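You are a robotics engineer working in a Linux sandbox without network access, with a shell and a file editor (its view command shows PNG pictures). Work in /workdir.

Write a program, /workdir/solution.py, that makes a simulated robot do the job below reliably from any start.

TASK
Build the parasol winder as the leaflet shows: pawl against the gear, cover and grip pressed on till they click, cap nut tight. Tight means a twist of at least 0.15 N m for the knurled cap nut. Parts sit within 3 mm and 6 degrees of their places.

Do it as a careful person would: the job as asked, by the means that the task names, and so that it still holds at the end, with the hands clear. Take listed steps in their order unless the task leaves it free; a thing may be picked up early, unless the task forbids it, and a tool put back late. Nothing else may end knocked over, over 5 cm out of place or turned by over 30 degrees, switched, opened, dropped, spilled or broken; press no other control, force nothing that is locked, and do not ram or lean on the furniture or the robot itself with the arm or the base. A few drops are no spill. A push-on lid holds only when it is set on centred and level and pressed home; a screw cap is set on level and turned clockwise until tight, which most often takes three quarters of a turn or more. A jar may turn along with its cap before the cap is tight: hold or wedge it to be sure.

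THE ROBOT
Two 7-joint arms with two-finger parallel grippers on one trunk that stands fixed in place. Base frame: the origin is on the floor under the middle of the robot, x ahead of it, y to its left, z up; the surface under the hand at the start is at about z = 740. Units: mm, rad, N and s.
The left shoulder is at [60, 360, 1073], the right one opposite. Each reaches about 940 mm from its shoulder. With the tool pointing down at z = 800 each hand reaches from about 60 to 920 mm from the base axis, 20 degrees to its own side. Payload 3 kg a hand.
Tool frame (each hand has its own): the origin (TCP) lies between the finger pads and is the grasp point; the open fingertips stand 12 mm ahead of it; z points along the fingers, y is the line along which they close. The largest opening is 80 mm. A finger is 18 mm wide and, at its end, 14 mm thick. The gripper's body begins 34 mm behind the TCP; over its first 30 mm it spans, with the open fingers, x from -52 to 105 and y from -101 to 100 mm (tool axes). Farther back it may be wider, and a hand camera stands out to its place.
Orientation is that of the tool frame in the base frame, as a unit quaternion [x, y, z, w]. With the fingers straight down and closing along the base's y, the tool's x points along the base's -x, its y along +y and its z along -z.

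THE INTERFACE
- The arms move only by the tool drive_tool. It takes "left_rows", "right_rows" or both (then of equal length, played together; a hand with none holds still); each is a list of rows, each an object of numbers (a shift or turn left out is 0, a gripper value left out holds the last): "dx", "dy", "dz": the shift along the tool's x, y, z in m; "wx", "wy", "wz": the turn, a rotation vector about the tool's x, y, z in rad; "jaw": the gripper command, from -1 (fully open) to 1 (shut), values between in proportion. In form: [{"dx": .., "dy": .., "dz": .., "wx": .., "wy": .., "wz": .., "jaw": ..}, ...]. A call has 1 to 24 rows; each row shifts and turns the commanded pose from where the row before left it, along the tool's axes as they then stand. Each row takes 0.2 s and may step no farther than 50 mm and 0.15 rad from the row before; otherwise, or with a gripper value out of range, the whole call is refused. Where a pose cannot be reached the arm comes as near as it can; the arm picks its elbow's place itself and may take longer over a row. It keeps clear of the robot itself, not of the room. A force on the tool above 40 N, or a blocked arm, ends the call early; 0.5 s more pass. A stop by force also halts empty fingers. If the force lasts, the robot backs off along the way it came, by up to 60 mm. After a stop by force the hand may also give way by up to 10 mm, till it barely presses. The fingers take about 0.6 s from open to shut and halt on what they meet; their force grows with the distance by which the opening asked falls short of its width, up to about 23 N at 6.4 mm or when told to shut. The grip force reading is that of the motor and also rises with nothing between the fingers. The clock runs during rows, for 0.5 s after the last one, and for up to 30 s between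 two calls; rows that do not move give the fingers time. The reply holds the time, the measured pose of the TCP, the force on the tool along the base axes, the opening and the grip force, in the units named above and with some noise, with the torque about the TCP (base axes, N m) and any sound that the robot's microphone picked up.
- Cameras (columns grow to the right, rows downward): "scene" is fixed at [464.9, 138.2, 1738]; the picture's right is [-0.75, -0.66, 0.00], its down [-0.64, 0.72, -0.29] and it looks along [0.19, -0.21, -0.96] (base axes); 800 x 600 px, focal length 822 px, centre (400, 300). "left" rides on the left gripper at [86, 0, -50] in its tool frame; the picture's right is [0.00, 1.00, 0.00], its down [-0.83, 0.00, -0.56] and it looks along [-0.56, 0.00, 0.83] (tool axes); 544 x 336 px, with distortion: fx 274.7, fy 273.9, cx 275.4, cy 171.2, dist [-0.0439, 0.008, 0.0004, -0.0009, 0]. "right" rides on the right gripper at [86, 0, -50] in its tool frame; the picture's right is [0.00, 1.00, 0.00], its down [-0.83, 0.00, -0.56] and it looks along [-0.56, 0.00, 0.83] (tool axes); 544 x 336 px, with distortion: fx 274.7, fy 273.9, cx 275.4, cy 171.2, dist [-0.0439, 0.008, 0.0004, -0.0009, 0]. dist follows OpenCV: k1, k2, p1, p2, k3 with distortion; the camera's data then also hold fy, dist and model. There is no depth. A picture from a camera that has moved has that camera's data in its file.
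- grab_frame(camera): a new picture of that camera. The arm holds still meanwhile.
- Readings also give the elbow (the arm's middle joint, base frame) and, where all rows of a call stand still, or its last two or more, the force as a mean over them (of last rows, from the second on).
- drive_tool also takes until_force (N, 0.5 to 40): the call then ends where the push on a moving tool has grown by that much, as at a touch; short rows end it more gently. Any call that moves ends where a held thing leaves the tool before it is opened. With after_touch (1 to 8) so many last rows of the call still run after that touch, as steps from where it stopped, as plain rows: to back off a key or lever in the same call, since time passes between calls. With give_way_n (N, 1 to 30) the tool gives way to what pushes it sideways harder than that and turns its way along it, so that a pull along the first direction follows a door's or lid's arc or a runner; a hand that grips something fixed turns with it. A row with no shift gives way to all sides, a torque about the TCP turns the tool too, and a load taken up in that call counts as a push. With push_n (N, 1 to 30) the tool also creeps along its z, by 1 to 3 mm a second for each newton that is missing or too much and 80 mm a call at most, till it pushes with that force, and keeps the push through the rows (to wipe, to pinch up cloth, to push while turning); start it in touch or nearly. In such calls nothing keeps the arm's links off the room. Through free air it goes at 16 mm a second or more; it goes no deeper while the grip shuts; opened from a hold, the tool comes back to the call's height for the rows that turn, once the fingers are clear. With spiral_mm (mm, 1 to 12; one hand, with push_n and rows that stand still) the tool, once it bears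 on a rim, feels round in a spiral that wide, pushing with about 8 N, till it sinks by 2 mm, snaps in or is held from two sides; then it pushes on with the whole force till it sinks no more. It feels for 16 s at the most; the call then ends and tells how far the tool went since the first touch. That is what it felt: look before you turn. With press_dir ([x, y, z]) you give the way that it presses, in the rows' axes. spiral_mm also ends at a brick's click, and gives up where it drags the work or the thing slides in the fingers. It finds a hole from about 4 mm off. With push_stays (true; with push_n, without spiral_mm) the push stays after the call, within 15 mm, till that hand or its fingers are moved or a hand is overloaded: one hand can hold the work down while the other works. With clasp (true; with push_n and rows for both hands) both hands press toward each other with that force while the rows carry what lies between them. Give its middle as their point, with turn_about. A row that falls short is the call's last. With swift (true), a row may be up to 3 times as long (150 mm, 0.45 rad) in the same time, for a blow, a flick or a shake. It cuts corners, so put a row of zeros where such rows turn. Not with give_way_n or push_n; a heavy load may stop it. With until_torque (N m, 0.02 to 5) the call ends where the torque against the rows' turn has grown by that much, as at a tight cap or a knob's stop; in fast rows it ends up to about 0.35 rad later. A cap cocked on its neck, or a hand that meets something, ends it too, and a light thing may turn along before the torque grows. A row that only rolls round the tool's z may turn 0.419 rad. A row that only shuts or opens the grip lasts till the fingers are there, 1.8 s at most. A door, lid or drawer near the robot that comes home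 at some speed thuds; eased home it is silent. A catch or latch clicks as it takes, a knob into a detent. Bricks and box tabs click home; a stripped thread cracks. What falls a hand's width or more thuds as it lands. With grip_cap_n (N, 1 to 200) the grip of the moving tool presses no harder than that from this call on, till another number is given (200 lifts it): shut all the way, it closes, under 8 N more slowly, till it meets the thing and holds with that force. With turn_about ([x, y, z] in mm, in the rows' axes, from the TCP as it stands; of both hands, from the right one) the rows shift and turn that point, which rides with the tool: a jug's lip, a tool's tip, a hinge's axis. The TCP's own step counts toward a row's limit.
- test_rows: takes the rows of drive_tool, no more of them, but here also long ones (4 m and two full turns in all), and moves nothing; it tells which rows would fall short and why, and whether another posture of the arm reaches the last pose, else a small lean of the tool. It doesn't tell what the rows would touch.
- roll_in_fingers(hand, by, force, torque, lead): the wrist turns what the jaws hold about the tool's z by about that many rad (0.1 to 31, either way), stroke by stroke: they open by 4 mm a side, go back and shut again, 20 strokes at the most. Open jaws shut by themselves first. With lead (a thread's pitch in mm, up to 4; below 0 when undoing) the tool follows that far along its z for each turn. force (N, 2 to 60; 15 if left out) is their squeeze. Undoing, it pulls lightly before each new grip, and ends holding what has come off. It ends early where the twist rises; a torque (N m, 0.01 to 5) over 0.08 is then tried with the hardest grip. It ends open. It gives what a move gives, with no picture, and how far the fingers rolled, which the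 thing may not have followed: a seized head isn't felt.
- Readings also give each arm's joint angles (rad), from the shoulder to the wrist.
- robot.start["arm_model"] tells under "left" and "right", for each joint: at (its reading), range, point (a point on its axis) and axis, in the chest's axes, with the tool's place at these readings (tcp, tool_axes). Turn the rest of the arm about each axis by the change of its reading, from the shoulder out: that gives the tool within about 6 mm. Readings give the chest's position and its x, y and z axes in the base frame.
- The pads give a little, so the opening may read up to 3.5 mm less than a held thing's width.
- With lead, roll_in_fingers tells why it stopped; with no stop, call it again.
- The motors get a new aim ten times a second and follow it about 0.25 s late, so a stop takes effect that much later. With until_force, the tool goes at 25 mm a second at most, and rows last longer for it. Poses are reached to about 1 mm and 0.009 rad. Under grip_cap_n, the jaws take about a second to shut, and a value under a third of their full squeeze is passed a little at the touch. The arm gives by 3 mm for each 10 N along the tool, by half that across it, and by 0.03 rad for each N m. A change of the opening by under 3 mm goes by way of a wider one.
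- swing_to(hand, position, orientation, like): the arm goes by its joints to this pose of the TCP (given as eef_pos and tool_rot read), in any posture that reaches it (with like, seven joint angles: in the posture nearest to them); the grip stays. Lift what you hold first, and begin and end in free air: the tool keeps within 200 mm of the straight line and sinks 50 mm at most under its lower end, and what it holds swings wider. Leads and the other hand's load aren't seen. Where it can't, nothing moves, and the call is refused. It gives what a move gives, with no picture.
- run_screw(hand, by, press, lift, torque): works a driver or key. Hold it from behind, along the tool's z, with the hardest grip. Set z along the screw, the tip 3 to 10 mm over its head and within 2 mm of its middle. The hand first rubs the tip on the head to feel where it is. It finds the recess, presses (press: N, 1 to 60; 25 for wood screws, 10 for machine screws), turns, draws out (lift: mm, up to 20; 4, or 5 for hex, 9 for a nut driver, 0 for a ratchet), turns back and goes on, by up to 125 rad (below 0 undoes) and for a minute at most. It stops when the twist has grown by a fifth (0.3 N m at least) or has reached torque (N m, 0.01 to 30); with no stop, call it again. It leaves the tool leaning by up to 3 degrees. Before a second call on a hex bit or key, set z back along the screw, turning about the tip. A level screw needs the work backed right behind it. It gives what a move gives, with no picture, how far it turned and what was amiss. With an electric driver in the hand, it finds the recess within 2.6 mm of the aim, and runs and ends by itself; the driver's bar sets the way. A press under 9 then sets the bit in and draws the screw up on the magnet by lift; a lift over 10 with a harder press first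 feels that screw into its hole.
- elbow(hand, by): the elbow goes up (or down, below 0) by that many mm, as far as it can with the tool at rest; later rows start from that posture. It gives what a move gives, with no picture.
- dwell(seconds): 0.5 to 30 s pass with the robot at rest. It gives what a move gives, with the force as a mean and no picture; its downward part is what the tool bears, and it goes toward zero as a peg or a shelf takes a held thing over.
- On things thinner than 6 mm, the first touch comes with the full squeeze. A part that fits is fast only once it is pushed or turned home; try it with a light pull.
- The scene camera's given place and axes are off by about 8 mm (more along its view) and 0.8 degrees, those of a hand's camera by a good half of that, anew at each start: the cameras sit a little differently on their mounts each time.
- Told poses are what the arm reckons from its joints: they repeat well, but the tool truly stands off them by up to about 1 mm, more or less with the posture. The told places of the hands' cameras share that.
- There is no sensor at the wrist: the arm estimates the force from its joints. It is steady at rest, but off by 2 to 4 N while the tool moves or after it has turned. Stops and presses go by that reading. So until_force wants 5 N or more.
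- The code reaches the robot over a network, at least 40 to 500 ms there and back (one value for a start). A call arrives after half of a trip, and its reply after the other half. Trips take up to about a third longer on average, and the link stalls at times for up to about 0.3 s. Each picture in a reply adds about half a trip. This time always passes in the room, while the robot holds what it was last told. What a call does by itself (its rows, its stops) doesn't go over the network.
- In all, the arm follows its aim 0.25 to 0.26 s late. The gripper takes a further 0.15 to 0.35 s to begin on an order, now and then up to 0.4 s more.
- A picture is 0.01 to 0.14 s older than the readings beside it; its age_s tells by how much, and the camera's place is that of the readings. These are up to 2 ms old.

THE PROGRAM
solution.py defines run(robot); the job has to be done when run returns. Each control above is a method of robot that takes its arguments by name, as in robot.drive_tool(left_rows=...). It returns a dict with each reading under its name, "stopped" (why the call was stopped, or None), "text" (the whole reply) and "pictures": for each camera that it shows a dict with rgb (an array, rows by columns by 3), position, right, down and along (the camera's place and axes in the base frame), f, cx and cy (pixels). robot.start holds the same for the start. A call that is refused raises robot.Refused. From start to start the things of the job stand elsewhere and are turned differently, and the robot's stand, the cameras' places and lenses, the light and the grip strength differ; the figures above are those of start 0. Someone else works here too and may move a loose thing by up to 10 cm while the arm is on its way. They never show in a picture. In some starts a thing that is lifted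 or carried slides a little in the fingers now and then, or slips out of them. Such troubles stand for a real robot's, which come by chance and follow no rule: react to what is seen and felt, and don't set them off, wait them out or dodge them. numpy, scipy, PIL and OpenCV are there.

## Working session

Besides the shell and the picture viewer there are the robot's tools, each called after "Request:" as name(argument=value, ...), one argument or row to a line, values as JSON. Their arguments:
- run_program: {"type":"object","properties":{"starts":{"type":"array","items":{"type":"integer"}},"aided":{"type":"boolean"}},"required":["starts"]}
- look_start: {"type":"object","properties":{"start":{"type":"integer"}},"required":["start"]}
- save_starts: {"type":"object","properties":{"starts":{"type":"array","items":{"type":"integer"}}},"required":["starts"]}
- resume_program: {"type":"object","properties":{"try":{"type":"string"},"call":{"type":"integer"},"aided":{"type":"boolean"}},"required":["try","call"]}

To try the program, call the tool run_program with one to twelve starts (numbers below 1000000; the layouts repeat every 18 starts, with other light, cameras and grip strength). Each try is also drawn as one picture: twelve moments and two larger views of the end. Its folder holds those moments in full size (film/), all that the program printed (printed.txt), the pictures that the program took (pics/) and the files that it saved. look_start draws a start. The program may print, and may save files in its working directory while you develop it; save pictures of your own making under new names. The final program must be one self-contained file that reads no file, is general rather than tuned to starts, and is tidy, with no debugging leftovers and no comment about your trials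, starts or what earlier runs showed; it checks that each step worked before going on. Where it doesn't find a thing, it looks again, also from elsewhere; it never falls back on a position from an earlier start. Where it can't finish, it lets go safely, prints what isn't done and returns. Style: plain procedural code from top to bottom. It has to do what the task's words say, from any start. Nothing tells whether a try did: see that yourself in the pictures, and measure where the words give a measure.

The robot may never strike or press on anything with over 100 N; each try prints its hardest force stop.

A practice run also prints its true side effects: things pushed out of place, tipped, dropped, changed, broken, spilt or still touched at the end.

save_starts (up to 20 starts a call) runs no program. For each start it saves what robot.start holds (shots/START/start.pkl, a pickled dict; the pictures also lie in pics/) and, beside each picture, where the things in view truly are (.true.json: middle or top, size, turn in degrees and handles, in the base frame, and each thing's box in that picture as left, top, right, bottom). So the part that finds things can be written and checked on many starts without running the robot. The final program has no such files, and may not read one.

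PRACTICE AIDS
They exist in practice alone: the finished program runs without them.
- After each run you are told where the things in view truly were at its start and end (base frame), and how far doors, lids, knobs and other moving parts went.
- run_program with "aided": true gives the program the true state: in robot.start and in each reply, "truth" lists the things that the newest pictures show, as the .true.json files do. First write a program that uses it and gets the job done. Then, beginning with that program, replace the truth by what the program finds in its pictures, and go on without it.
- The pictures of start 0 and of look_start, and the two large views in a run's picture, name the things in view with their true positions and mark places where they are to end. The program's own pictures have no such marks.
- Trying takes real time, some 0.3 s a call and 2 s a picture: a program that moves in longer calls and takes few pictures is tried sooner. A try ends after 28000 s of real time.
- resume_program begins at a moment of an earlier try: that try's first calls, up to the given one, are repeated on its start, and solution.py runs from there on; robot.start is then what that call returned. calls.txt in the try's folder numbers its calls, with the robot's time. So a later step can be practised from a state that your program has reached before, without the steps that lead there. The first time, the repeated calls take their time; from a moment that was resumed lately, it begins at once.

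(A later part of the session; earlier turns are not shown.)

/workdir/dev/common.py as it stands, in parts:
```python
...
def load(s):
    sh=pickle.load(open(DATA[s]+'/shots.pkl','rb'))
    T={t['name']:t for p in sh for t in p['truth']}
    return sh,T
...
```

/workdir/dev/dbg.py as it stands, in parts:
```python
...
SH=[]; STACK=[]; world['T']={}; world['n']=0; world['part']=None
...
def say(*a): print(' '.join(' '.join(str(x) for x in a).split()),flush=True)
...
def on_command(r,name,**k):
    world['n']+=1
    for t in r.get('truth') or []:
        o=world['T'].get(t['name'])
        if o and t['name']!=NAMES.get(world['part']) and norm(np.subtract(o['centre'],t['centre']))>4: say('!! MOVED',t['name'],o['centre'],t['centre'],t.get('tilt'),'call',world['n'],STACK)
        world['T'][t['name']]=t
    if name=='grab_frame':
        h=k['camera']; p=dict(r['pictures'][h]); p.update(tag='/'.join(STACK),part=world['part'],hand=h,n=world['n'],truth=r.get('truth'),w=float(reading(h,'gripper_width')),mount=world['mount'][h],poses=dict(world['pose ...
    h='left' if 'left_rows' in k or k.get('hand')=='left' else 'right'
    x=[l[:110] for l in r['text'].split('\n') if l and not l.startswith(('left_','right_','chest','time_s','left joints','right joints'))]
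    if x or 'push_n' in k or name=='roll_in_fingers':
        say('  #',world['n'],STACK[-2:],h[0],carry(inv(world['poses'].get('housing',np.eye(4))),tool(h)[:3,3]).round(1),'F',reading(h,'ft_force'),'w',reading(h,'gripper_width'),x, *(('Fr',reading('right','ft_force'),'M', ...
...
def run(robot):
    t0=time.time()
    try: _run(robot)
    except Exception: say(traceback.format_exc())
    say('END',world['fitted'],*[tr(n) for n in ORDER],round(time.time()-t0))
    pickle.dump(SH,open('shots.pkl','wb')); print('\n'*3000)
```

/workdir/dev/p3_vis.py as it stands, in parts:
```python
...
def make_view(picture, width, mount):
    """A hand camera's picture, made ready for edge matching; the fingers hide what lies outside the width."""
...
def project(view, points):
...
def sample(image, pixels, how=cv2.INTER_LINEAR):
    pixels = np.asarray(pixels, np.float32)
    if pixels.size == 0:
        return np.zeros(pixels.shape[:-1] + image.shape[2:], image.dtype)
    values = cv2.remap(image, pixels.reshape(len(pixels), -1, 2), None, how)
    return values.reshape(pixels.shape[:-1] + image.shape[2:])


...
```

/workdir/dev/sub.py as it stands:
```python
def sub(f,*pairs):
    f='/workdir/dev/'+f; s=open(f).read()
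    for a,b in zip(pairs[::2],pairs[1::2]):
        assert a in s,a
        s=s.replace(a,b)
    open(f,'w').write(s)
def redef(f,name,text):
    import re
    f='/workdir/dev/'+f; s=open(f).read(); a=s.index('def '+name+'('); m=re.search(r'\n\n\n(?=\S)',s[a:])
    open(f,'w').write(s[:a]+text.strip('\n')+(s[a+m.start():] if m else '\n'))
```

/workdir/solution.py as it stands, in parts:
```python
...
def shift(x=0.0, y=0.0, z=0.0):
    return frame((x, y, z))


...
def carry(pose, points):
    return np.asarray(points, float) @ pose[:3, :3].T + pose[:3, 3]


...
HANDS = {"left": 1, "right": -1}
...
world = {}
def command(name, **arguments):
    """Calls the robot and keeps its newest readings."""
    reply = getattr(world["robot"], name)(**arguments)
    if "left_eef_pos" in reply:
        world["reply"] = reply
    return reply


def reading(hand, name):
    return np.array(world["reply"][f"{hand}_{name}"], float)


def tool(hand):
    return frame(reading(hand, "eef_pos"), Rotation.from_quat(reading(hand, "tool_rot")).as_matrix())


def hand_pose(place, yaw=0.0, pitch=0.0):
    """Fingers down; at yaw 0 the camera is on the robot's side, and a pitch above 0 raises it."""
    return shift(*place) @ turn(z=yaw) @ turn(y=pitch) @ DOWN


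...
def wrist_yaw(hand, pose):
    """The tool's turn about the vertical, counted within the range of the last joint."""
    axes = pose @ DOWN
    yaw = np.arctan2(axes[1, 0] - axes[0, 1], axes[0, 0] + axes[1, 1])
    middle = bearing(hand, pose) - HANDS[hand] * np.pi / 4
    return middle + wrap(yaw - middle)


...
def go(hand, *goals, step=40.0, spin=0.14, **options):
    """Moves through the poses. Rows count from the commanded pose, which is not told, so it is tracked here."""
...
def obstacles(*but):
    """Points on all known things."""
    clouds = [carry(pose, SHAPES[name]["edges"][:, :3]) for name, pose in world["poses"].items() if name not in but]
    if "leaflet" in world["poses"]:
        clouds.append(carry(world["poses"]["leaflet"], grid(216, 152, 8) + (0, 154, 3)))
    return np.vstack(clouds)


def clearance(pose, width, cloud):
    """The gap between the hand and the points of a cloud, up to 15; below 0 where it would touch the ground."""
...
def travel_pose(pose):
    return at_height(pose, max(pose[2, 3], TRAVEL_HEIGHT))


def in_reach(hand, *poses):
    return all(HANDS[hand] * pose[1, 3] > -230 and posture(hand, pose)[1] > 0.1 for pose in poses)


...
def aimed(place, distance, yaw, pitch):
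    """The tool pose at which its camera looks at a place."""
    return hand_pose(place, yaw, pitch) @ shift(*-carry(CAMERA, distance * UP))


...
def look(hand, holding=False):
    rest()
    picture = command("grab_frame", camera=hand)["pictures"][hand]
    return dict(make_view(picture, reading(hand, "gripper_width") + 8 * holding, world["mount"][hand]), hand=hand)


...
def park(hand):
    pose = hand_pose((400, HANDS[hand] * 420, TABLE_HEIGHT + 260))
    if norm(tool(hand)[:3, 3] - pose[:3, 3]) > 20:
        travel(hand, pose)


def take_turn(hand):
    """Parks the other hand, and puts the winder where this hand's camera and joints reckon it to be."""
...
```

View /workdir/runs/009_start11/film.png

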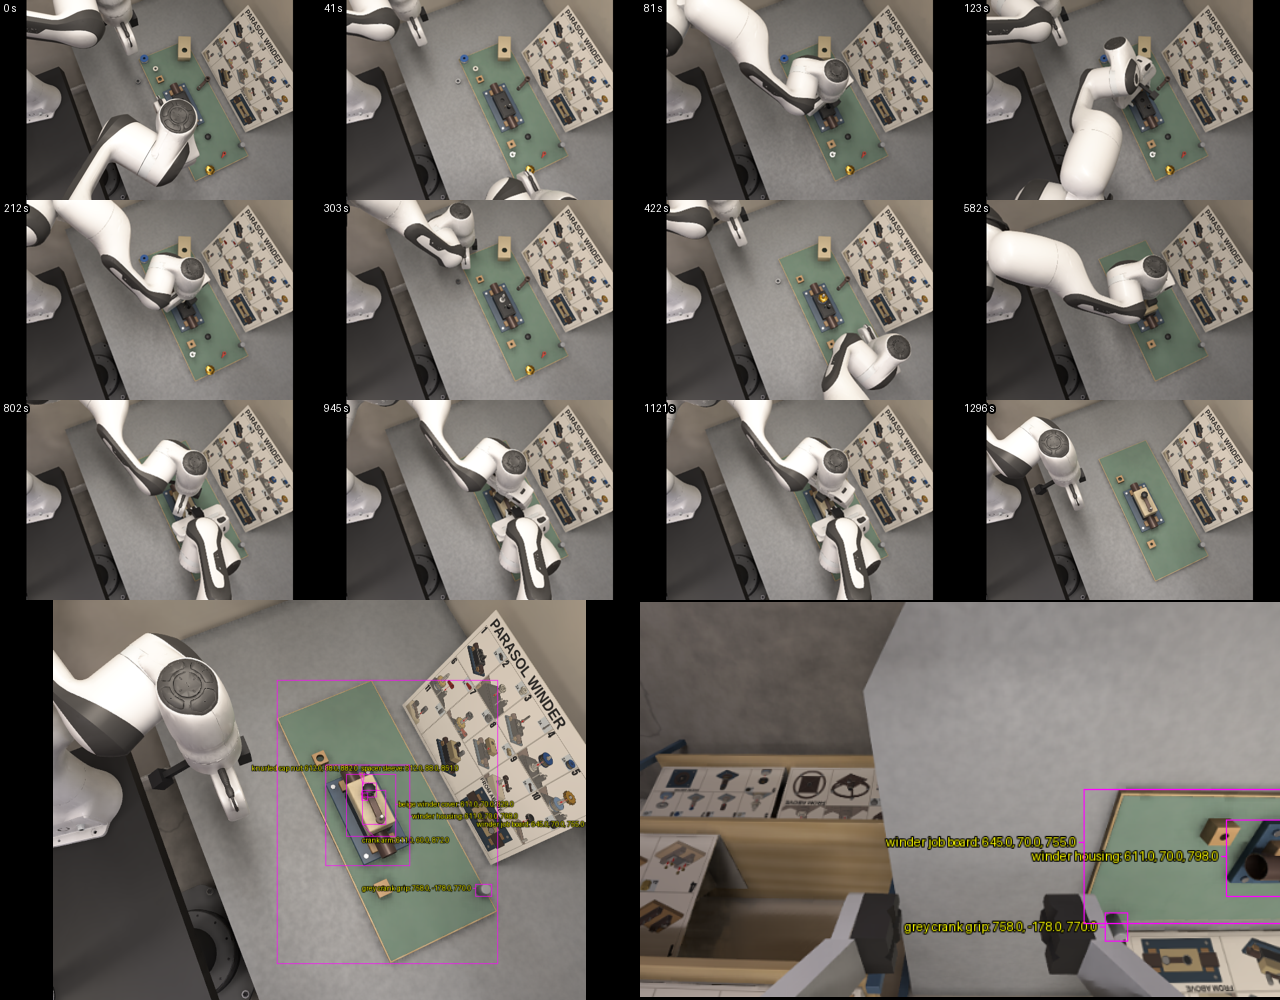

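```bash
cd /workdir; for s in 2 5 13; do echo "#### $s"; dev/show 009_start$s | sed -n '/== pawl/,$p' | cut -c1-200; done; for s in 11 12; do dev/show 009_start$s | grep 'CHECK pawl'; done; ls pics | head; ls runs/002_start10 runs/003_start12 runs/005_start2
```

```text
#### 2
== pawl call 216 t 421.9
search pawl 0.62 [212.9 89.3 4.7] yaw 34.8 lean [ 0. -0.] <pawl 213,88 z0 y35 t0>
pick pawl right z 14.0 pitch 0.0 yaws -55.0 139.0 open 14
picked [ 0. -0.3 -0.1] [0.1 0.2 0.2] w 12.8 ag 0.67
inhand [-4.3 -0.1 -1. ] [0. 0.2 2.5] ag 0.5 [ 13.7 1.2 107.3] yaw -133.3 lean [-0. -0.2] <pawl 14,2 z107 y227 t1>
CHECK pawl -0.7 [20.3 11.4 84.6] yaw -148.8 lean [0.4 0.2] ag 0.66 <pawl 14,7 z85 y212 t0> [-18.9 0.9 121.7] yaw -117.8 lean [0.1 0.4] <spindle -19,1 z47 y302 t0> <gear -19,1 z85 y183 t0>
== spacer call 252 t 490.7
search spacer 0.44 [ 17.2 -99.3 0.4] yaw 1.9 lean [ 2. -86.7] <spacer 17,-100 z-16 y183 t90>
pick spacer left z 18.0 pitch 0.7 yaws -178.0 -91.0 open 12
picked [0.1 0.2 0.6] [ 0.2 -0.2 0. ] w 21.4 ag 0.39
== spacer call 276 t 548.5
# 277 [locate, travel] l [-265.9 -254.4 222.2] F [-2.4 1.1 -2. ] w 28.4 [the left forearm leant on something, up to 37 N, stops so far: 1, the arm was blocked; the commanded pose is now the measured o
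Trying again: the left hand did not get where it should.
# 278 [let_go] l [-265.6 -254.6 222.2] F [-3.8 1.6 0.1] w 35.5 [stops so far: 1]
# 279 [let_go, rise] l [-263.3 -255.9 243.8] F [-3.9 1. -1.3] w 35.5 [the left forearm leant on something, up to 55 N, hardest press of base, trunk or arm so far: 52 N, stops so far: 2, the arm was bl
# 280 [let_go, rise] l [-263.2 -256. 243.8] F [-3.1 0.9 -1.5] w 35.5 [hardest press of base, trunk or arm so far: 52 N, stops so far: 2]
# 281 [let_go] r [ 389. -309.6 248.3] F [-0.5 -2.9 2. ] w 79.9 [hardest press of base, trunk or arm so far: 52 N, stops so far: 2]
# 282 [let_go, rise] r [ 388.9 -309.8 273.7] F [-0.7 -3.5 1. ] w 79.9 [hardest press of base, trunk or arm so far: 52 N, stops so far: 2]
# 283 [let_go, rise] r [ 388.9 -309.7 273.6] F [-0.7 -3.3 1. ] w 79.9 [hardest press of base, trunk or arm so far: 52 N, stops so far: 2]
== spacer call 283 t 561.8
# 284 [locate, travel] l [-283.2 -262.5 242.9] F [-3.9 0.1 -0.9] w 35.5 [the left forearm leant on something, up to 48 N, hardest press of base, trunk or arm so far: 52 N, stops so far: 3, the arm was
Trying again: the left hand did not get where it should.
# 285 [let_go] l [-283.7 -262.2 243.2] F [-3.2 -1.2 -1. ] w 42.5 [the left forearm leant on something, up to 12 N, hardest press of base, trunk or arm so far: 52 N, stops so far: 3]
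# 286 [let_go, rise] l [-282.2 -262.7 250.8] F [-1.6 1.7 0.7] w 42.5 [the left forearm leant on something, up to 57 N, hardest press of base, trunk or arm so far: 56 N, stops so far: 4, the arm was bl
# 287 [let_go, rise] l [-282. -262.7 250.9] F [-0.5 1.4 -0.7] w 42.5 [hardest press of base, trunk or arm so far: 56 N, stops so far: 4]
# 288 [let_go] r [ 389. -309.7 273.6] F [-1.3 -4.1 0.8] w 79.9 [hardest press of base, trunk or arm so far: 56 N, stops so far: 4]
# 289 [let_go, rise] r [ 389.3 -309.6 298.5] F [-0.9 -3.4 1. ] w 79.9 [hardest press of base, trunk or arm so far: 56 N, stops so far: 4]
# 290 [let_go, rise] r [ 389.3 -309.7 298.4] F [-0.8 -3.2 1. ] w 79.9 [hardest press of base, trunk or arm so far: 56 N, stops so far: 4]
== spacer call 290 t 572.6
# 291 [locate, travel] l [-301.8 -268.6 249.2] F [-0.7 0.9 0. ] w 42.5 [the left forearm leant on something, up to 33 N, hardest press of base, trunk or arm so far: 56 N, stops so far: 5, the arm was 
Trying again: the left hand did not get where it should.
# 292 [let_go] l [-301.5 -268.7 249.2] F [-1.6 1.5 -1. ] w 49.3 [hardest press of base, trunk or arm so far: 56 N, stops so far: 5]
# 293 [let_go, rise] l [-301. -268.6 255.5] F [-2.5 0.3 -2.7] w 49.3 [the left forearm leant on something, up to 10 N, hardest press of base, trunk or arm so far: 56 N, stops so far: 6, the arm was bl
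# 294 [let_go, rise] l [-301.1 -268.5 255.5] F [-2.8 0.2 -2. ] w 49.3 [the left forearm leant on something, up to 4 N, hardest press of base, trunk or arm so far: 56 N, stops so far: 6]
# 295 [let_go] r [ 389.4 -309.7 298.3] F [-0.5 -2.8 1.6] w 79.9 [the left forearm leant on something, up to 4 N, hardest press of base, trunk or arm so far: 56 N, stops so far: 6]
# 296 [let_go, rise] r [ 389. -309.4 323.5] F [-0.4 -3.9 0.5] w 79.9 [the left forearm leant on something, up to 4 N, hardest press of base, trunk or arm so far: 56 N, stops so far: 6]
# 297 [let_go, rise] r [ 389.1 -309.4 323.4] F [-0.5 -3.6 0.4] w 79.9 [hardest press of base, trunk or arm so far: 56 N, stops so far: 6]
Not done: the spacer could not be fitted.
# 298 [travel] l [-303.3 -271.6 253.1] F [-3.3 0.9 -1.6] w 49.3 [the left forearm leant on something, up to 47 N, hardest press of base, trunk or arm so far: 56 N, stops so far: 7, the arm was blocked
Traceback (most recent call last): File "solution.py", line 1225, in run try: _run(robot) ~~~~^^^^^^^ File "solution.py", line 1169, in run park(hand) ~~~~^^^^^^ File "solution.py", line 879, in park 
END [bush, spindle, spool, gear, pawl] <bush -18,0 z45 y296 t0> <spindle -19,1 z47 y302 t0> <spool -18,1 z67 y184 t0> <gear -19,1 z85 y183 t0> <pawl 14,7 z85 y212 t0> <spacer -31,-187 z-11 y315 t0> <c
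#### 5
== pawl call 215 t 418.0
search pawl 0.61 [222.4 15. 4.7] yaw -70.8 lean [-0. 0.] <pawl 222,15 z0 y289 t0>
pick pawl right z 14.0 pitch 0.0 yaws 19.0 -41.0 open 14
picked [-0. 0.3 -0.4] [ 0.2 -0.1 0.2] w 12.2 ag 0.49
inhand [-0.2 -0.5 0.4] [ 0. -0. -2.7] ag 0.23 [ 14.4 4.9 105.2] yaw -128.1 lean [-0.1 0.1] <pawl 12,6 z105 y212 t1>
# 236 [attempt, insert] r [ 21.6 13.2 105.9] F [ 1.7 -2.5 1. ] w 12.2 [TOUCH]
# 237 [insert, press] r [ 22.4 13.5 101.9] F [ 2. -1.4 1. ] w 12.3 [went: [0.3, -0.8, -3.6], SANK]
# 238 [attempt, insert] r [ 22.3 13.6 101.9] F [ 0.7 -0.5 0.8] w 12.3 [TOUCH]
# 239 [insert, press] r [ 22.5 13.4 101.7] F [ 1.8 1.1 -0.1] w 12.3 [went: [-0.3, -0.2, -0.2], SANK]
CHECK pawl 1.8 [20.8 11.3 87.1] yaw -144.0 lean [0.9 0. ] ag 0.28 <pawl 13,10 z87 y190 t13> [-18.9 -0.9 121.6] yaw 118.9 lean [0.2 0. ] <spindle -19,-1 z47 y299 t0> <gear -19,-1 z85 y299 t0>
== spacer call 253 t 493.0
search crank 0.49 [168.6 141.7 13.4] yaw -113.0 lean [ 0. -0.] <crank 169,142 z0 y247 t0>
pick crank right z 26.0 pitch 0.0 yaws 36.0 89.0 open 14
picked [ 0.1 0.7 -0.5] [ 0.1 0. -0.2] w 7.0 ag 0.56
== spacer call 274 t 543.0
search nut 0.52 [134.7 20.1 7.2] yaw 91.6 lean [ 0. -0.] <nut 135,20 z0 y307 t0>
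pick nut right z 14.0 pitch 0.17 yaws 109.0 78.0 open 14
picked [-0.1 0.2 -0.6] [0.1 0.1 0.1] w 24.5 ag 0.56
== spacer call 297 t 589.5
Trying again: no hand can get at the spacer.
== spacer call 303 t 598.0
Trying again: no hand can get at the spacer.
Not done: the spacer could not be fitted.
END [bush, spindle, spool, gear, pawl] <bush -19,0 z45 y175 t0> <spindle -19,-1 z47 y299 t0> <spool -19,-1 z67 y299 t0> <gear -19,-1 z85 y299 t0> <pawl 13,10 z87 y190 t13> <spacer 97,170 z-13 y359 t90
#### 13
== pawl call 217 t 403.0
search pawl 0.59 [281.9 25.8 4.8] yaw 40.0 lean [-0. -0.] <pawl 282,27 z0 y39 t0>
pick pawl right z 14.0 pitch 0.0 yaws -50.0 139.0 open 14
picked [ 0. 0. -0.7] [ 0.2 0.1 -0.1] w 12.5 ag 0.66
inhand [-3.5 0.6 -0.2] [ 0.1 2.8 -7.8] ag 0.46 [ 12.4 2.8 107.4] yaw -123.3 lean [-1.6 -2.6] <pawl 12,3 z107 y239 t1>
CHECK pawl -0.2 [20.1 11. 85.1] yaw -147.2 lean [ 0.4 -0.2] ag 0.6 <pawl 13,7 z85 y214 t0> [-19. -0.6 121.8] yaw 119.2 lean [0.2 0.1] <spindle -19,0 z47 y179 t0> <gear -19,0 z85 y300 t0>
== spacer call 253 t 470.1
search spacer 0.28 [-152.9 170.6 0.8] yaw 90.8 lean [-0.5 33.2] <spacer -153,171 z-14 y147 t34>
detect spacer [-188. 311.4 1.1] yaw -73.9 lean [-71.8 -16. ] [0.28, 0.18, 0.21, 0.32] <spacer -153,171 z-14 y147 t34>
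Trying again: the spacer is not where it was seen.
== spacer call 266 t 497.2
Trying again: no hand can get at the spacer.
== spacer call 272 t 504.6
Trying again: no hand can get at the spacer.
== spacer call 278 t 512.1
Trying again: no hand can get at the spacer.
Not done: the spacer could not be fitted.
END [bush, spindle, spool, gear, pawl] <bush -19,0 z45 y52 t0> <spindle -19,0 z47 y179 t0> <spool -19,0 z67 y299 t0> <gear -19,0 z85 y300 t0> <pawl 13,7 z85 y214 t0> <spacer -153,171 z-14 y147 t34> <c
CHECK pawl -1.2 [19.6 10.9 84.1] yaw -145.9 lean [-0.4 0.3] ag 0.58 <pawl 13,6 z85 y215 t0> [-19.4 -0.9 121.5] yaw 121.4 lean [-0.4 -0.2] <spindle -19,-1 z47 y180 t0> <gear -19,0 z85 y60 t0>
CHECK pawl -0.4 [20.4 10.9 84.9] yaw -138.5 lean [ 0.2 -0.2] ag 0.59 <pawl 14,6 z85 y222 t0> [-19. -0.1 121.8] yaw 121.0 lean [ 0.1 -0.1] <spindle -19,0 z47 y299 t0> <gear -19,0 z85 y358 t0>
runs/002_start10:
calls.txt
film
film.png
pics
printed.txt
shots.pkl
solution.py

runs/003_start12:
calls.txt
film
film.png
pics
printed.txt
shots.pkl
solution.py

runs/005_start2:
calls.txt
film
film.png
pics
printed.txt
shots.pkl
solution.py
```

```bash
cd /workdir; ls pics runs/002_start10/pics runs/003_start12/pics | head -60; ls /tmp/*.png | head -50; cat start0/pics/000_scene.json | head -c 600; ls start0 start0/pics
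```

```text
pics:

runs/002_start10/pics:
000_left.json
000_left.png
000_right.json
000_right.png
000_scene.json
000_scene.png
002_right.json
002_right.png
004_right.json
004_right.png
007_right.json
007_right.png
009_right.json
009_right.png
011_right.json
011_right.png
014_right.json
014_right.png
016_right.json
016_right.png
018_right.json
018_right.png
021_right.json
021_right.png
023_right.json
023_right.png

runs/003_start12/pics:
000_left.json
000_left.png
000_right.json
000_right.png
000_scene.json
000_scene.png
006_right.json
006_right.png
011_right.json
011_right.png
015_right.json
015_right.png
021_right.json
021_right.png
025_right.json
025_right.png
030_right.json
030_right.png
035_right.json
035_right.png
040_right.json
040_right.png
045_right.json
045_right.png
050_right.json
050_right.png
054_right.json
054_right.png
059_right.json
/tmp/m.png
/tmp/m0.png
/tmp/m1.png
/tmp/m2.png
/tmp/mA.png
/tmp/mB.png
{"position": [464.9, 138.2, 1738.0], "right": [-0.7485, -0.6631, 0.0], "down": [-0.6354, 0.7173, -0.2859], "along": [0.1896, -0.214, -0.9583], "f": 821.6, "cx": 400.0, "cy": 300.0, "age_s": 0.124}start0:
pics

start0/pics:
000_left.json
000_left.png
000_right.json
000_right.png
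000_scene.json
000_scene.png
```

```bash
cd /workdir; python3 - <<'E'
import pickle
sh=pickle.load(open('runs/009_start7/shots.pkl','rb'))
for t in sh[-1]['truth']: print(t)
E
dev/show 009_start7 | grep 'nut <\|roll_in\|fingers rolled' | sed -n '34,56p' | cut -c1-250
```

```text
{'name': 'small white bush', 'centre': [662.0, 39.0, 805.0], 'size': [24.0, 24.0, 19.0], 'yaw': -164.0, 'tilt': 0, 'foot_top_z': [796.0, 815.0]}
{'name': 'winder spindle', 'centre': [662.0, 38.0, 840.0], 'size': [22.0, 22.0, 84.0], 'yaw': 147.0, 'tilt': 1, 'foot_top_z': [798.0, 883.0]}
{'name': 'cord spool', 'centre': [662.0, 39.0, 827.0], 'size': [38.0, 37.0, 18.0], 'yaw': 85.0, 'tilt': 1, 'foot_top_z': [818.0, 836.0]}
{'name': 'spacer sleeve', 'centre': [661.0, 38.0, 851.0], 'size': [23.0, 23.0, 14.0], 'yaw': -126.0, 'tilt': 1, 'foot_top_z': [844.0, 858.0]}
{'name': 'crank arm', 'centre': [663.0, 9.0, 871.0], 'size': [81.0, 24.0, 28.0], 'yaw': -87.0, 'tilt': 1, 'foot_top_z': [857.0, 886.0]}
{'name': 'beige winder cover', 'centre': [661.0, 20.0, 830.0], 'size': [110.0, 58.0, 43.0], 'yaw': -90.0, 'tilt': 0, 'foot_top_z': [808.0, 851.0]}
{'name': 'knurled cap nut', 'centre': [662.0, 38.0, 882.0], 'size': [26.0, 26.0, 16.0], 'yaw': 160.0, 'tilt': 1, 'foot_top_z': [874.0, 890.0]}
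{'name': 'grey crank grip', 'centre': [665.0, -22.0, 886.0], 'size': [23.0, 23.0, 38.0], 'yaw': 135.0, 'tilt': 1, 'foot_top_z': [867.0, 905.0]}
{'name': 'winder housing', 'centre': [661.0, 20.0, 798.0], 'size': [210.0, 110.0, 95.0], 'yaw': -90.0, 'tilt': 0, 'foot_top_z': [751.0, 846.0]}
{'name': 'winder job board', 'centre': [695.0, 20.0, 755.0], 'size': [600.0, 250.0, 31.0], 'yaw': -90.0, 'tilt': 0, 'foot_top_z': [740.0, 771.0]}
{'name': 'winder leaflet', 'centre': [953.0, -49.0, 873.0], 'size': [420.0, 193.0, 265.0], 'yaw': -88.0, 'tilt': 0, 'foot_top_z': [740.0, 1005.0]}
# 556 [attempt, tighten_nut] l [-18.2 1.6 136.5] F [-0.8 -1.5 0.9] w 40.2 [fingers rolled: 1.885, strokes: 2] Fr [ 0.8 -1.9 0.3] M [ 0.29 0.07 -0.18]
nut <nut -18,1 z124 y324 t0> <crank 11,1 z106 y0 t1> <spindle -18,1 z47 y236 t0>
# 560 [attempt, tighten_nut] l [-18.3 1.6 136.4] F [-0.1 -1.2 1.6] w 40.2 [fingers rolled: 1.885, strokes: 2] Fr [-0.2 -1.6 0.3] M [ 0.27 0.21 -0.17]
nut <nut -18,1 z124 y217 t0> <crank 11,1 z106 y0 t1> <spindle -18,1 z47 y236 t0>
# 564 [attempt, tighten_nut] l [-18.4 0.8 136.3] F [ 0.3 -0.9 1.5] w 40.2 [fingers rolled: 1.885, strokes: 2] Fr [ 0.3 -1.3 -0.1] M [ 0.3 0.07 -0.3 ]
nut <nut -18,0 z123 y110 t0> <crank 11,1 z106 y1 t1> <spindle -18,1 z47 y236 t0>
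# 568 [attempt, tighten_nut] l [-17.8 1.1 134.6] F [-0.2 -2.2 0.7] w 39.5 [fingers rolled: 1.885, strokes: 2] Fr [-0.6 -1.3 0.1] M [ 0.35 0.07 -0.05]
nut <nut -18,1 z123 y2 t1> <crank 11,1 z106 y0 t1> <spindle -18,1 z47 y235 t0>
# 572 [attempt, tighten_nut] l [-17.9 1.8 134.1] F [-1.1 -1.8 0.5] w 39.2 [fingers rolled: 1.885, strokes: 2] Fr [-2.1 -0.2 -0.5] M [ 0.36 0.02 -0.19]
nut <nut -18,2 z122 y263 t1> <crank 11,2 z106 y359 t1> <spindle -18,2 z47 y234 t1>
# 576 [attempt, tighten_nut] l [-18.2 4. 134.2] F [-0.6 -2.3 0. ] w 39.9 [fingers rolled: 1.885, strokes: 2] Fr [-1.9 0.6 -2.6] M [ 0.5 0.09 -0.28]
nut <nut -17,2 z122 y257 t1> <crank 11,2 z106 y359 t1> <spindle -18,2 z47 y233 t1>
# 580 [attempt, tighten_nut] l [-18.6 4.6 133.6] F [-0.4 -2. 1.8] w 39.9 [fingers rolled: 1.885, strokes: 2] Fr [-3. 0. -1.6] M [ 0.35 -0.03 -0.33]
nut <nut -17,2 z122 y256 t1> <crank 11,2 z105 y359 t1> <spindle -18,2 z47 y233 t1>
# 584 [attempt, tighten_nut] l [-17.7 5.4 134.9] F [-2. -1.5 0.7] w 39.9 [fingers rolled: 1.885, strokes: 2] Fr [-0.3 -0.2 -0.4] M [ 0.43 -0.03 -0.17]
nut <nut -17,1 z122 y255 t1> <crank 12,1 z105 y359 t1> <spindle -17,1 z47 y233 t1>
# 588 [attempt, tighten_nut] l [-19.2 5.8 134.9] F [-1.2 -0.5 1. ] w 39.9 [fingers rolled: 1.885, strokes: 2] Fr [ 1.1 -3.3 -1.3] M [ 0.05 -0.03 -0.28]
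nut <nut -17,1 z122 y255 t1> <crank 12,0 z105 y359 t1> <spindle -17,1 z47 y234 t1>
# 592 [attempt, tighten_nut] l [-18.6 7.6 134.1] F [-1.6 -1.5 1.3] w 39.9 [fingers rolled: 1.885, strokes: 2] Fr [ 0.4 -0.1 0. ] M [ 0.42 -0.01 -0.18]
nut <nut -16,1 z122 y253 t1> <crank 12,1 z105 y359 t1> <spindle -17,1 z47 y233 t1>
# 596 [attempt, tighten_nut] l [-19.1 6.9 134.7] F [-1.8 -0.9 2.3] w 39.9 [fingers rolled: 1.885, strokes: 2] Fr [ 0.1 -1. 0.5] M [ 0.13 -0.08 -0.05]
nut <nut -16,1 z122 y252 t1> <crank 12,1 z105 y359 t1> <spindle -17,1 z47 y233 t1>
# 600 [attempt, tighten_nut] l [-18.5 6.9 134.5] F [-1.1 -3. 0. ] w 39.9 [fingers rolled: 1.885, strokes: 2] Fr [ 0.1 -0.8 0.6] M [ 0.29 0.09 -0.2 ]
```

```bash
cd /workdir/dev; cat > mk.py <<'E'
#!/usr/bin/env python3
"""mk.py [final] | [snapshot.pkl experiment.py]"""
import sys,glob,base64,zlib
s=''.join(open(f).read() for f in sorted(glob.glob('/workdir/dev/p[1-9]_*.py')))
a=sys.argv[1:]
if a!=['final']:
    s+=open('/workdir/dev/dbg.py').read()
    if a:
        s+='\nimport base64,zlib\nSNAP=pickle.loads(zlib.decompress(base64.b64decode(%r)))\n'%base64.b64encode(zlib.compress(open(a[0],'rb').read()))
        s+=open(a[1]).read()
        s+='''
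class Proxy:
    def __init__(s,r,st): s.r=r; s.start=dict(r.start,**st)
    def __getattr__(s,n): return getattr(s.r,n)
def _run(robot):
    st=SNAP.pop('start'); world.update(SNAP); world.update(robot=Proxy(robot,st),reply=robot.start)
    world['aim']={h:tool(h) for h in HANDS}
    experiment()
'''
open('/workdir/solution.py','w').write(s)
compile(s,'solution.py','exec')
E
chmod +x mk.py
python3 - <<'E'
exec(open('/workdir/dev/sub.py').read())
sub('dbg.py',"    world['n']+=1\n","    world['n']+=1\n    if 'left_elbow' in r: JL.append((world['n'],name,'/'.join(STACK),{h:(tool(h),reading(h,'elbow'),reading(h,'joint angles'),reading(h,'ft_force'),reading(h,'moment'),float(reading(h,'gripper_width'))) for h in HANDS},r['time_s']))\n",
"SH=[];","SH=[]; JL=[];","pickle.dump(SH,open('shots.pkl','wb'));","pickle.dump(SH,open('shots.pkl','wb')); pickle.dump(JL,open('joints.pkl','wb'));",
"if l and not l.startswith(('left_',","if l and not l.startswith(('stops so far','hardest press','left_',")
E
cat > x1.py <<'E'
def E(tag,h='left'): say(tag,tool(h)[:3,3].round(),'yaw',np.degrees(wrist_yaw(h,tool(h))).round(),'elbow',reading(h,'elbow'),reading(h,'joint angles'))
def experiment():
    h='left'; E('begin')
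    for x,y,yaw,pitch in [(550,100,0,0),(550,100,-3.1,0),(550,100,-3.1,.7),(550,100,-1.57,-.8),(550,100,-1.57,0),(450,200,0,0)]:
        go(h,hand_pose((x,y,1000),yaw,pitch),step=30); E('at')
    r=command('elbow',hand=h,by=300); E('raised'); say(r['text'][-300:])
    for x,y,yaw,pitch in [(550,100,1.5,0),(550,100,-4,0),(550,100,1.5,0),(550,100,-4,0),(550,100,0,0)]:
        go(h,hand_pose((x,y,1000),yaw,pitch),step=30); E('at')
    r=command('elbow',hand=h,by=300); E('raised')
    park(h); E('parked')
    h='right'; Lf=world['poses']['leaflet']; cloud=obstacles()
    for v in (230,160,95,):
      for u in (-150,-50,50,150):
        h='left' if carry(Lf,(u,v,0))[1]>0 else 'right'
        take_turn(h)
        best=None
        for d in (125,140,160,190,220):
          for pitch in (-0.6,-0.8,-0.4,-1.0):
            P=aimed(carry(Lf,(u,v,0)),d,0,pitch)
            if best is None and clearance(P,80,cloud)>=15 and in_reach(h,P,shift(x=-80)@travel_pose(P)): best=P,d,pitch
        if best is None: say('none',u,v); continue
        P=best[0]
        go(h,shift(x=-80)@travel_pose(P),P,step=20); look(h); SH[-1]['uv']=(u,v); E(str((u,v)+best[1:]),h)
        go(h,shift(x=-80)@travel_pose(P),step=20)
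E
cd ..; dev/mk.py runs/009_start7/w83.pkl dev/x1.py; ls runs/009_start11/w* runs/009_start12/w*; for s in 2 5 7 11 12 13; do dev/show 009_start$s | head -3; done
```

```text
runs/009_start11/w118.pkl
runs/009_start11/w151.pkl
runs/009_start11/w185.pkl
runs/009_start11/w218.pkl
runs/009_start11/w253.pkl
runs/009_start11/w286.pkl
runs/009_start11/w321.pkl
runs/009_start11/w353.pkl
runs/009_start11/w532.pkl
runs/009_start11/w542.pkl
runs/009_start11/w550.pkl
runs/009_start11/w83.pkl
runs/009_start12/w117.pkl
runs/009_start12/w150.pkl
runs/009_start12/w183.pkl
runs/009_start12/w215.pkl
runs/009_start12/w237.pkl
runs/009_start12/w309.pkl
runs/009_start12/w397.pkl
runs/009_start12/w430.pkl
runs/009_start12/w467.pkl
runs/009_start12/w489.pkl
runs/009_start12/w574.pkl
runs/009_start12/w581.pkl
runs/009_start12/w588.pkl
runs/009_start12/w611.pkl
runs/009_start12/w83.pkl
calib [709.35 -30.1 751.77] -89.92 0.41
calib [708.58 -28.87 751.34] -90.08 0.43
leaflet [ 24.7 206.1 -10.7] yaw -0.4 lean [ -0.4 -63. ]
calib [659.41 -30. 750.92] -89.74 0.42
calib [659.91 -29.58 752.71] -90.12 0.4
leaflet [ 9.6 211.1 -10.7] yaw -2.0 lean [ -1.8 -63. ]
calib [660.56 19.58 750.95] -89.89 0.42
calib [659.21 19.92 752.74] -90.33 0.35
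leaflet [ 72.4 194.7 -10.7] yaw 2.5 lean [ 2.2 -62.9]
calib [610.07 69.1 751.5 ] -90.06 0.41
calib [609.18 68.75 751.91] -90.46 0.36
leaflet [ -1.6 195.7 -10.7] yaw 0.3 lean [ 0.3 -63. ]
calib [611.07 -29.41 750.95] -89.8 0.46
calib [610.27 -30.06 752.37] -89.97 0.41
leaflet [ 1.6 178.4 -10.6] yaw -0.7 lean [ -0.6 -63. ]
calib [609.91 20.59 751.07] -90.15 0.33
calib [610.87 21.5 751.54] -89.84 0.45
leaflet [ 42.3 219.1 -10.6] yaw 0.3 lean [ 0.3 -63. ]
```

```bash
cd /workdir; dev/mk.py runs/009_start12/w83.pkl dev/x1.py
```

```text
(no output)
```

Request:
resume_program(
  try="009_start12",
  call=83,
  aided=true,
)

```text
start 12: the program ran to its end; ended at 307 s after 79 calls; force stops 0; side effects: none; picture: runs/010_start12/film.png
truly, at the start (base frame, mm): small white bush middle [478.0, 60.0, 749.0], turned -148.0 degrees; winder spindle middle [479.0, -152.0, 782.0], turned -176.0 degrees; cord spool middle [476.0, -43.0, 749.0], turned 9.0 degrees; brass ratchet gear middle [538.0, -240.0, 755.0], turned -110.0 degrees; spacer sleeve middle [526.0, 145.0, 758.0], turned -180.0 degrees; crank arm middle [739.0, 20.0, 765.0], turned -104.0 degrees; red pawl middle [607.0, -262.0, 755.0], turned -168.0 degrees; beige winder cover middle [718.0, 232.0, 772.0], turned 88.0 degrees; knurled cap nut middle [700.0, -105.0, 759.0], turned 87.0 degrees; grey crank grip middle [720.0, -275.0, 770.0], turned 90.0 degrees; winder housing middle [610.0, -30.0, 798.0], turned -90.0 degrees; winder job board middle [645.0, -30.0, 755.0], turned -90.0 degrees
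truly, at the end (base frame, mm): small white bush middle [478.0, 60.0, 749.0], turned -148.0 degrees; winder spindle middle [479.0, -152.0, 782.0], turned -176.0 degrees; cord spool middle [476.0, -43.0, 749.0], turned 9.0 degrees; spacer sleeve middle [526.0, 145.0, 758.0], turned -180.0 degrees; crank arm middle [739.0, 20.0, 765.0], turned -104.0 degrees; beige winder cover middle [718.0, 232.0, 772.0], turned 88.0 degrees; winder leaflet middle [888.0, -32.0, 873.0], turned -91.0 degrees; winder housing middle [610.0, -30.0, 798.0], turned -90.0 degrees; winder job board middle [645.0, -30.0, 755.0], turned -90.0 degrees
```

```bash
cd /workdir; dev/show 010_start12 | cut -c1-200; cd dev; python3 - <<'E'
exec(open('common.py').read())
sh=pickle.load(open('../runs/010_start12/shots.pkl','rb'))
W=pickle.load(open('../runs/009_start12/w83.pkl','rb'))
Lf=W['poses']['leaflet']
S=4
u,v=np.meshgrid(np.arange(-210,210,1/S),np.arange(303,6,-1/S))
P=carry(Lf,np.dstack([u,v,0*u]))
out=np.zeros(u.shape+(3,));best=np.full(u.shape,1e9)
for p in sh:
    vw=make_view(p,p['w'],p['mount']); px=project(vw,P)
    d=np.hypot(u-p['uv'][0],v-p['uv'][1])+1e3*(sample(vw['free'],px,cv2.INTER_NEAREST)==0)
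    im=sample(np.asarray(p['rgb']),px,cv2.INTER_CUBIC)
    m=d<best; out[m]=im[m]; best[m]=d[m]
cv2.imwrite('/tmp/m.png',out[...,::-1])
E
```

```text
begin [ 400. 420. 1000.] yaw -0.0 elbow [ -17.1 277.1 1379.2] [-0.55 -0.58 0.39 2.79 0.27 0.91 -0.38]
at [551. 99. 998.] yaw -0.0 elbow [ 181. 340.2 1376. ] [-0.4 0.17 0.92 2.13 -0.17 0.92 0.61]
# 85 [] l [-129.6 -59.6 246.2] F [-0.5 -0.7 0.5] w 80.0 [left hand out of reach, approached as far as the arm can: row 2 (row 2: the arm would meet the other arm; shor]
at [551. 100. 999.] yaw -8.0 elbow [ 183.1 345. 1375. ] [-0.46 0.18 0.98 2.13 -0.2 0.92 0.48]
# 86 [] l [-129.6 -59.6 246.3] F [-0.5 -0.8 1.3] w 80.0 [left hand out of reach, approached as far as the arm can: row 1 (row 1: the arm would meet the other arm; shor]
# 87 [] l [-129.6 -59.6 246.3] F [-0.4 -0.9 1.1] w 80.0 [left hand out of reach, approached as far as the arm can: row 1 (row 1: the arm would meet the other arm; shor]
at [551. 100. 999.] yaw -8.0 elbow [ 183.1 345. 1375. ] [-0.46 0.18 0.98 2.13 -0.2 0.92 0.48]
# 88 [] l [-129.3 -59.6 246.3] F [ 0.8 -1.4 -0.2] w 80.0 [left hand out of reach, approached as far as the arm can: row 1 (row 1: the arm would meet the other arm; shor]
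at [551. 99. 999.] yaw -9.0 elbow [ 183.1 345. 1375. ] [-0.47 0.18 0.98 2.13 -0.19 0.92 0.47]
# 89 [] l [-129.4 -59.6 246.3] F [ 0.4 -1. 0.5] w 80.0 [left hand out of reach, approached as far as the arm can: row 1 (row 1: the arm would meet the other arm; shor]
at [551. 99. 999.] yaw -9.0 elbow [ 183.1 345. 1375. ] [-0.47 0.18 0.98 2.13 -0.19 0.92 0.47]
at [ 449. 200. 1000.] yaw -0.0 elbow [ 17.8 274.9 1385.1] [-0.43 -0.41 0.81 2.57 0.38 0.9 0.1 ]
# 91 [] l [-229.8 -160.4 247.8] F [-0.4 -1.3 0.2] w 80.0 [left hand out of reach, approached as far as the arm can: row 1]
raised [ 450. 200. 1000.] yaw 0.0 elbow [ 25.9 297.9 1392. ] [-0.27 -0.36 0.66 2.57 0.28 0.87 0.17]
ght_moment: [0.16, 1.1, -0.03] right_gripper_width: 80.0 right_grasp_force: 0.0 right_joint angles: [0.0, 0.623, 0.593, 1.843, -0.461, 0.82, -2.068] right_elbow: [300.0, -313.9, 1290.1] chest position
# 92 [] l [-149.2 -79.2 247.6] F [-2.1 -3.7 -0.2] w 80.0 [left hand out of reach, approached as far as the arm can: row 10 (row 10: the arm would meet the other arm; sh]
at [ 531. 119. 1000.] yaw 69.0 elbow [ 148.1 328.9 1386.1] [-0.45 0.05 0.93 2.22 -0.06 0.89 1.72]
# 93 [] l [-144.7 -74.5 247.9] F [ 0.1 -1.3 0.9] w 80.0 [left hand out of reach, approached as far as the arm can: row 11 (row 11: the arm would meet the other arm; sh]
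at [ 540. 124. 1000.] yaw -119.0 elbow [ 164.3 351.1 1381.8] [-0.75 0.14 1.23 2.2 -0.17 0.9 -1.51]
# 95 [] l [-142.8 -65.5 248. ] F [-0.4 -1.3 -0.8] w 80.0 [left hand out of reach, approached as far as the arm can: row 13 (row 13: the arm would meet the other arm; sh]
# 96 [] l [-142.9 -65.5 248. ] F [-0.4 -0.6 -0.4] w 80.0 [left hand out of reach, approached as far as the arm can: row 1 (row 1: the arm would meet the other arm; shor]
at [ 545. 113. 1000.] yaw -21.0 elbow [ 167.1 338.8 1380.9] [-0.47 0.12 0.96 2.17 -0.13 0.9 0.2 ]
# 97 [] l [-135.5 -62.2 247.4] F [1.9 4.2 1.9] w 80.0 [left hand out of reach, approached as far as the arm can: row 16 (row 16: the arm would meet the other arm; sh]
# 98 [] l [-135.4 -62.2 247.5] F [0.5 3.3 2.3] w 80.0 [left hand out of reach, approached as far as the arm can: row 1 (row 1: the arm would meet the other arm; shor]
at [ 548. 105. 1000.] yaw -144.0 elbow [ 201.8 388. 1365.8] [-0.78 0.33 1.32 2.14 -0.39 0.95 -1.75]
# 99 [] l [-131. -60.8 247.6] F [0.7 0.2 0.8] w 80.0 [left hand out of reach, approached as far as the arm can: row 14 (row 14: the arm would meet the other arm; sh]
at [ 549. 101. 1000.] yaw -38.0 elbow [ 180. 343. 1375.9] [-0.46 0.17 0.97 2.13 -0.18 0.92 -0.04]
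# 100 [] l [-131.1 -60.8 247.5] F [0.8 0.8 0.7] w 80.0 [left hand out of reach, approached as far as the arm can: row 1]
raised [ 549. 101. 1000.] yaw -38.0 elbow [ 180. 343. 1375.9] [-0.46 0.17 0.97 2.13 -0.18 0.92 -0.04]
parked [ 400. 420. 1000.] yaw 0.0 elbow [ -10.9 253.1 1373.1] [-0.66 -0.61 0.51 2.79 0.36 0.93 -0.45]
(-150, 230, 125, -0.6) [877. 117. 999.] yaw 0.0 elbow [ 357. 336. 1207.2] [-0.08 0.93 0.61 1.16 -0.96 0.71 0.79]
(-50, 230, 125, -0.6) [877. 17. 999.] yaw -0.0 elbow [ 361.1 260.9 1151.9] [ 0.18 1.11 0.57 0.8 -0.94 0.87 0.78]
(50, 230, 125, -0.6) [877. -83. 998.] yaw -0.0 elbow [ 357. -307.1 1198.1] [ 0.04 0.95 0.53 1.07 -0.88 0.74 0.78]
(150, 230, 125, -0.6) [ 875. -183. 998.] yaw -0.0 elbow [ 343.9 -362. 1233.9] [-0.15 0.83 0.52 1.31 -0.84 0.59 0.71]
(-150, 160, 125, -0.6) [846. 118. 937.] yaw -0.0 elbow [ 354.1 345. 1215.1] [-0.1 0.9 0.56 1.35 -1.07 0.58 0.95]
(-50, 160, 125, -0.6) [846. 18. 937.] yaw -0.0 elbow [ 362. 287.9 1174.9] [ 0.09 1.03 0.57 1.1 -1.07 0.71 0.99]
(50, 160, 125, -0.6) [844. -84. 937.] yaw 0.0 elbow [ 358.1 -331. 1204.1] [-0.06 0.94 0.59 1.29 -1.11 0.64 0.99]
(150, 160, 125, -0.6) [ 843. -182. 937.] yaw -0.0 elbow [ 345.1 -383.1 1231.1] [-0.24 0.85 0.59 1.47 -1.1 0.51 0.92]
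(-150, 95, 125, -0.6) [816. 117. 879.] yaw -0.0 elbow [ 355.9 349.9 1211. ] [-0.1 0.91 0.52 1.47 -1.23 0.49 1.14]
(-50, 95, 125, -0.6) [816. 18. 879.] yaw -0.0 elbow [ 363.1 296. 1176. ] [ 0.07 1.03 0.55 1.25 -1.22 0.63 1.16]
(50, 95, 125, -0.6) [815. -84. 878.] yaw -0.0 elbow [ 288.9 -159. 1190. ] [-2.26 -0.99 2.52 1.48 0.6 0.3 0.11]
(150, 95, 125, -0.6) [ 814. -181. 878.] yaw 0.0 elbow [ 296.9 -185. 1212.9] [-2.35 -0.91 2.54 1.61 0.82 0.23 -0.23]
END [] <bush -90,-132 z-11 y302 t0> <spindle 122,-131 z-11 y274 t0> <spool 13,-134 z-11 y99 t0> <gear 210,-72 z0 y340 t0> <pawl 232,-3 z0 y282 t0> <spacer -175,-84 z0 y270 t0> <cover -262,108 z0 y178 [ WARN:0@4.793] global loadsave.cpp:1063 imwrite_ Unsupported depth image for selected encoder is fallbacked to CV_8U.
```

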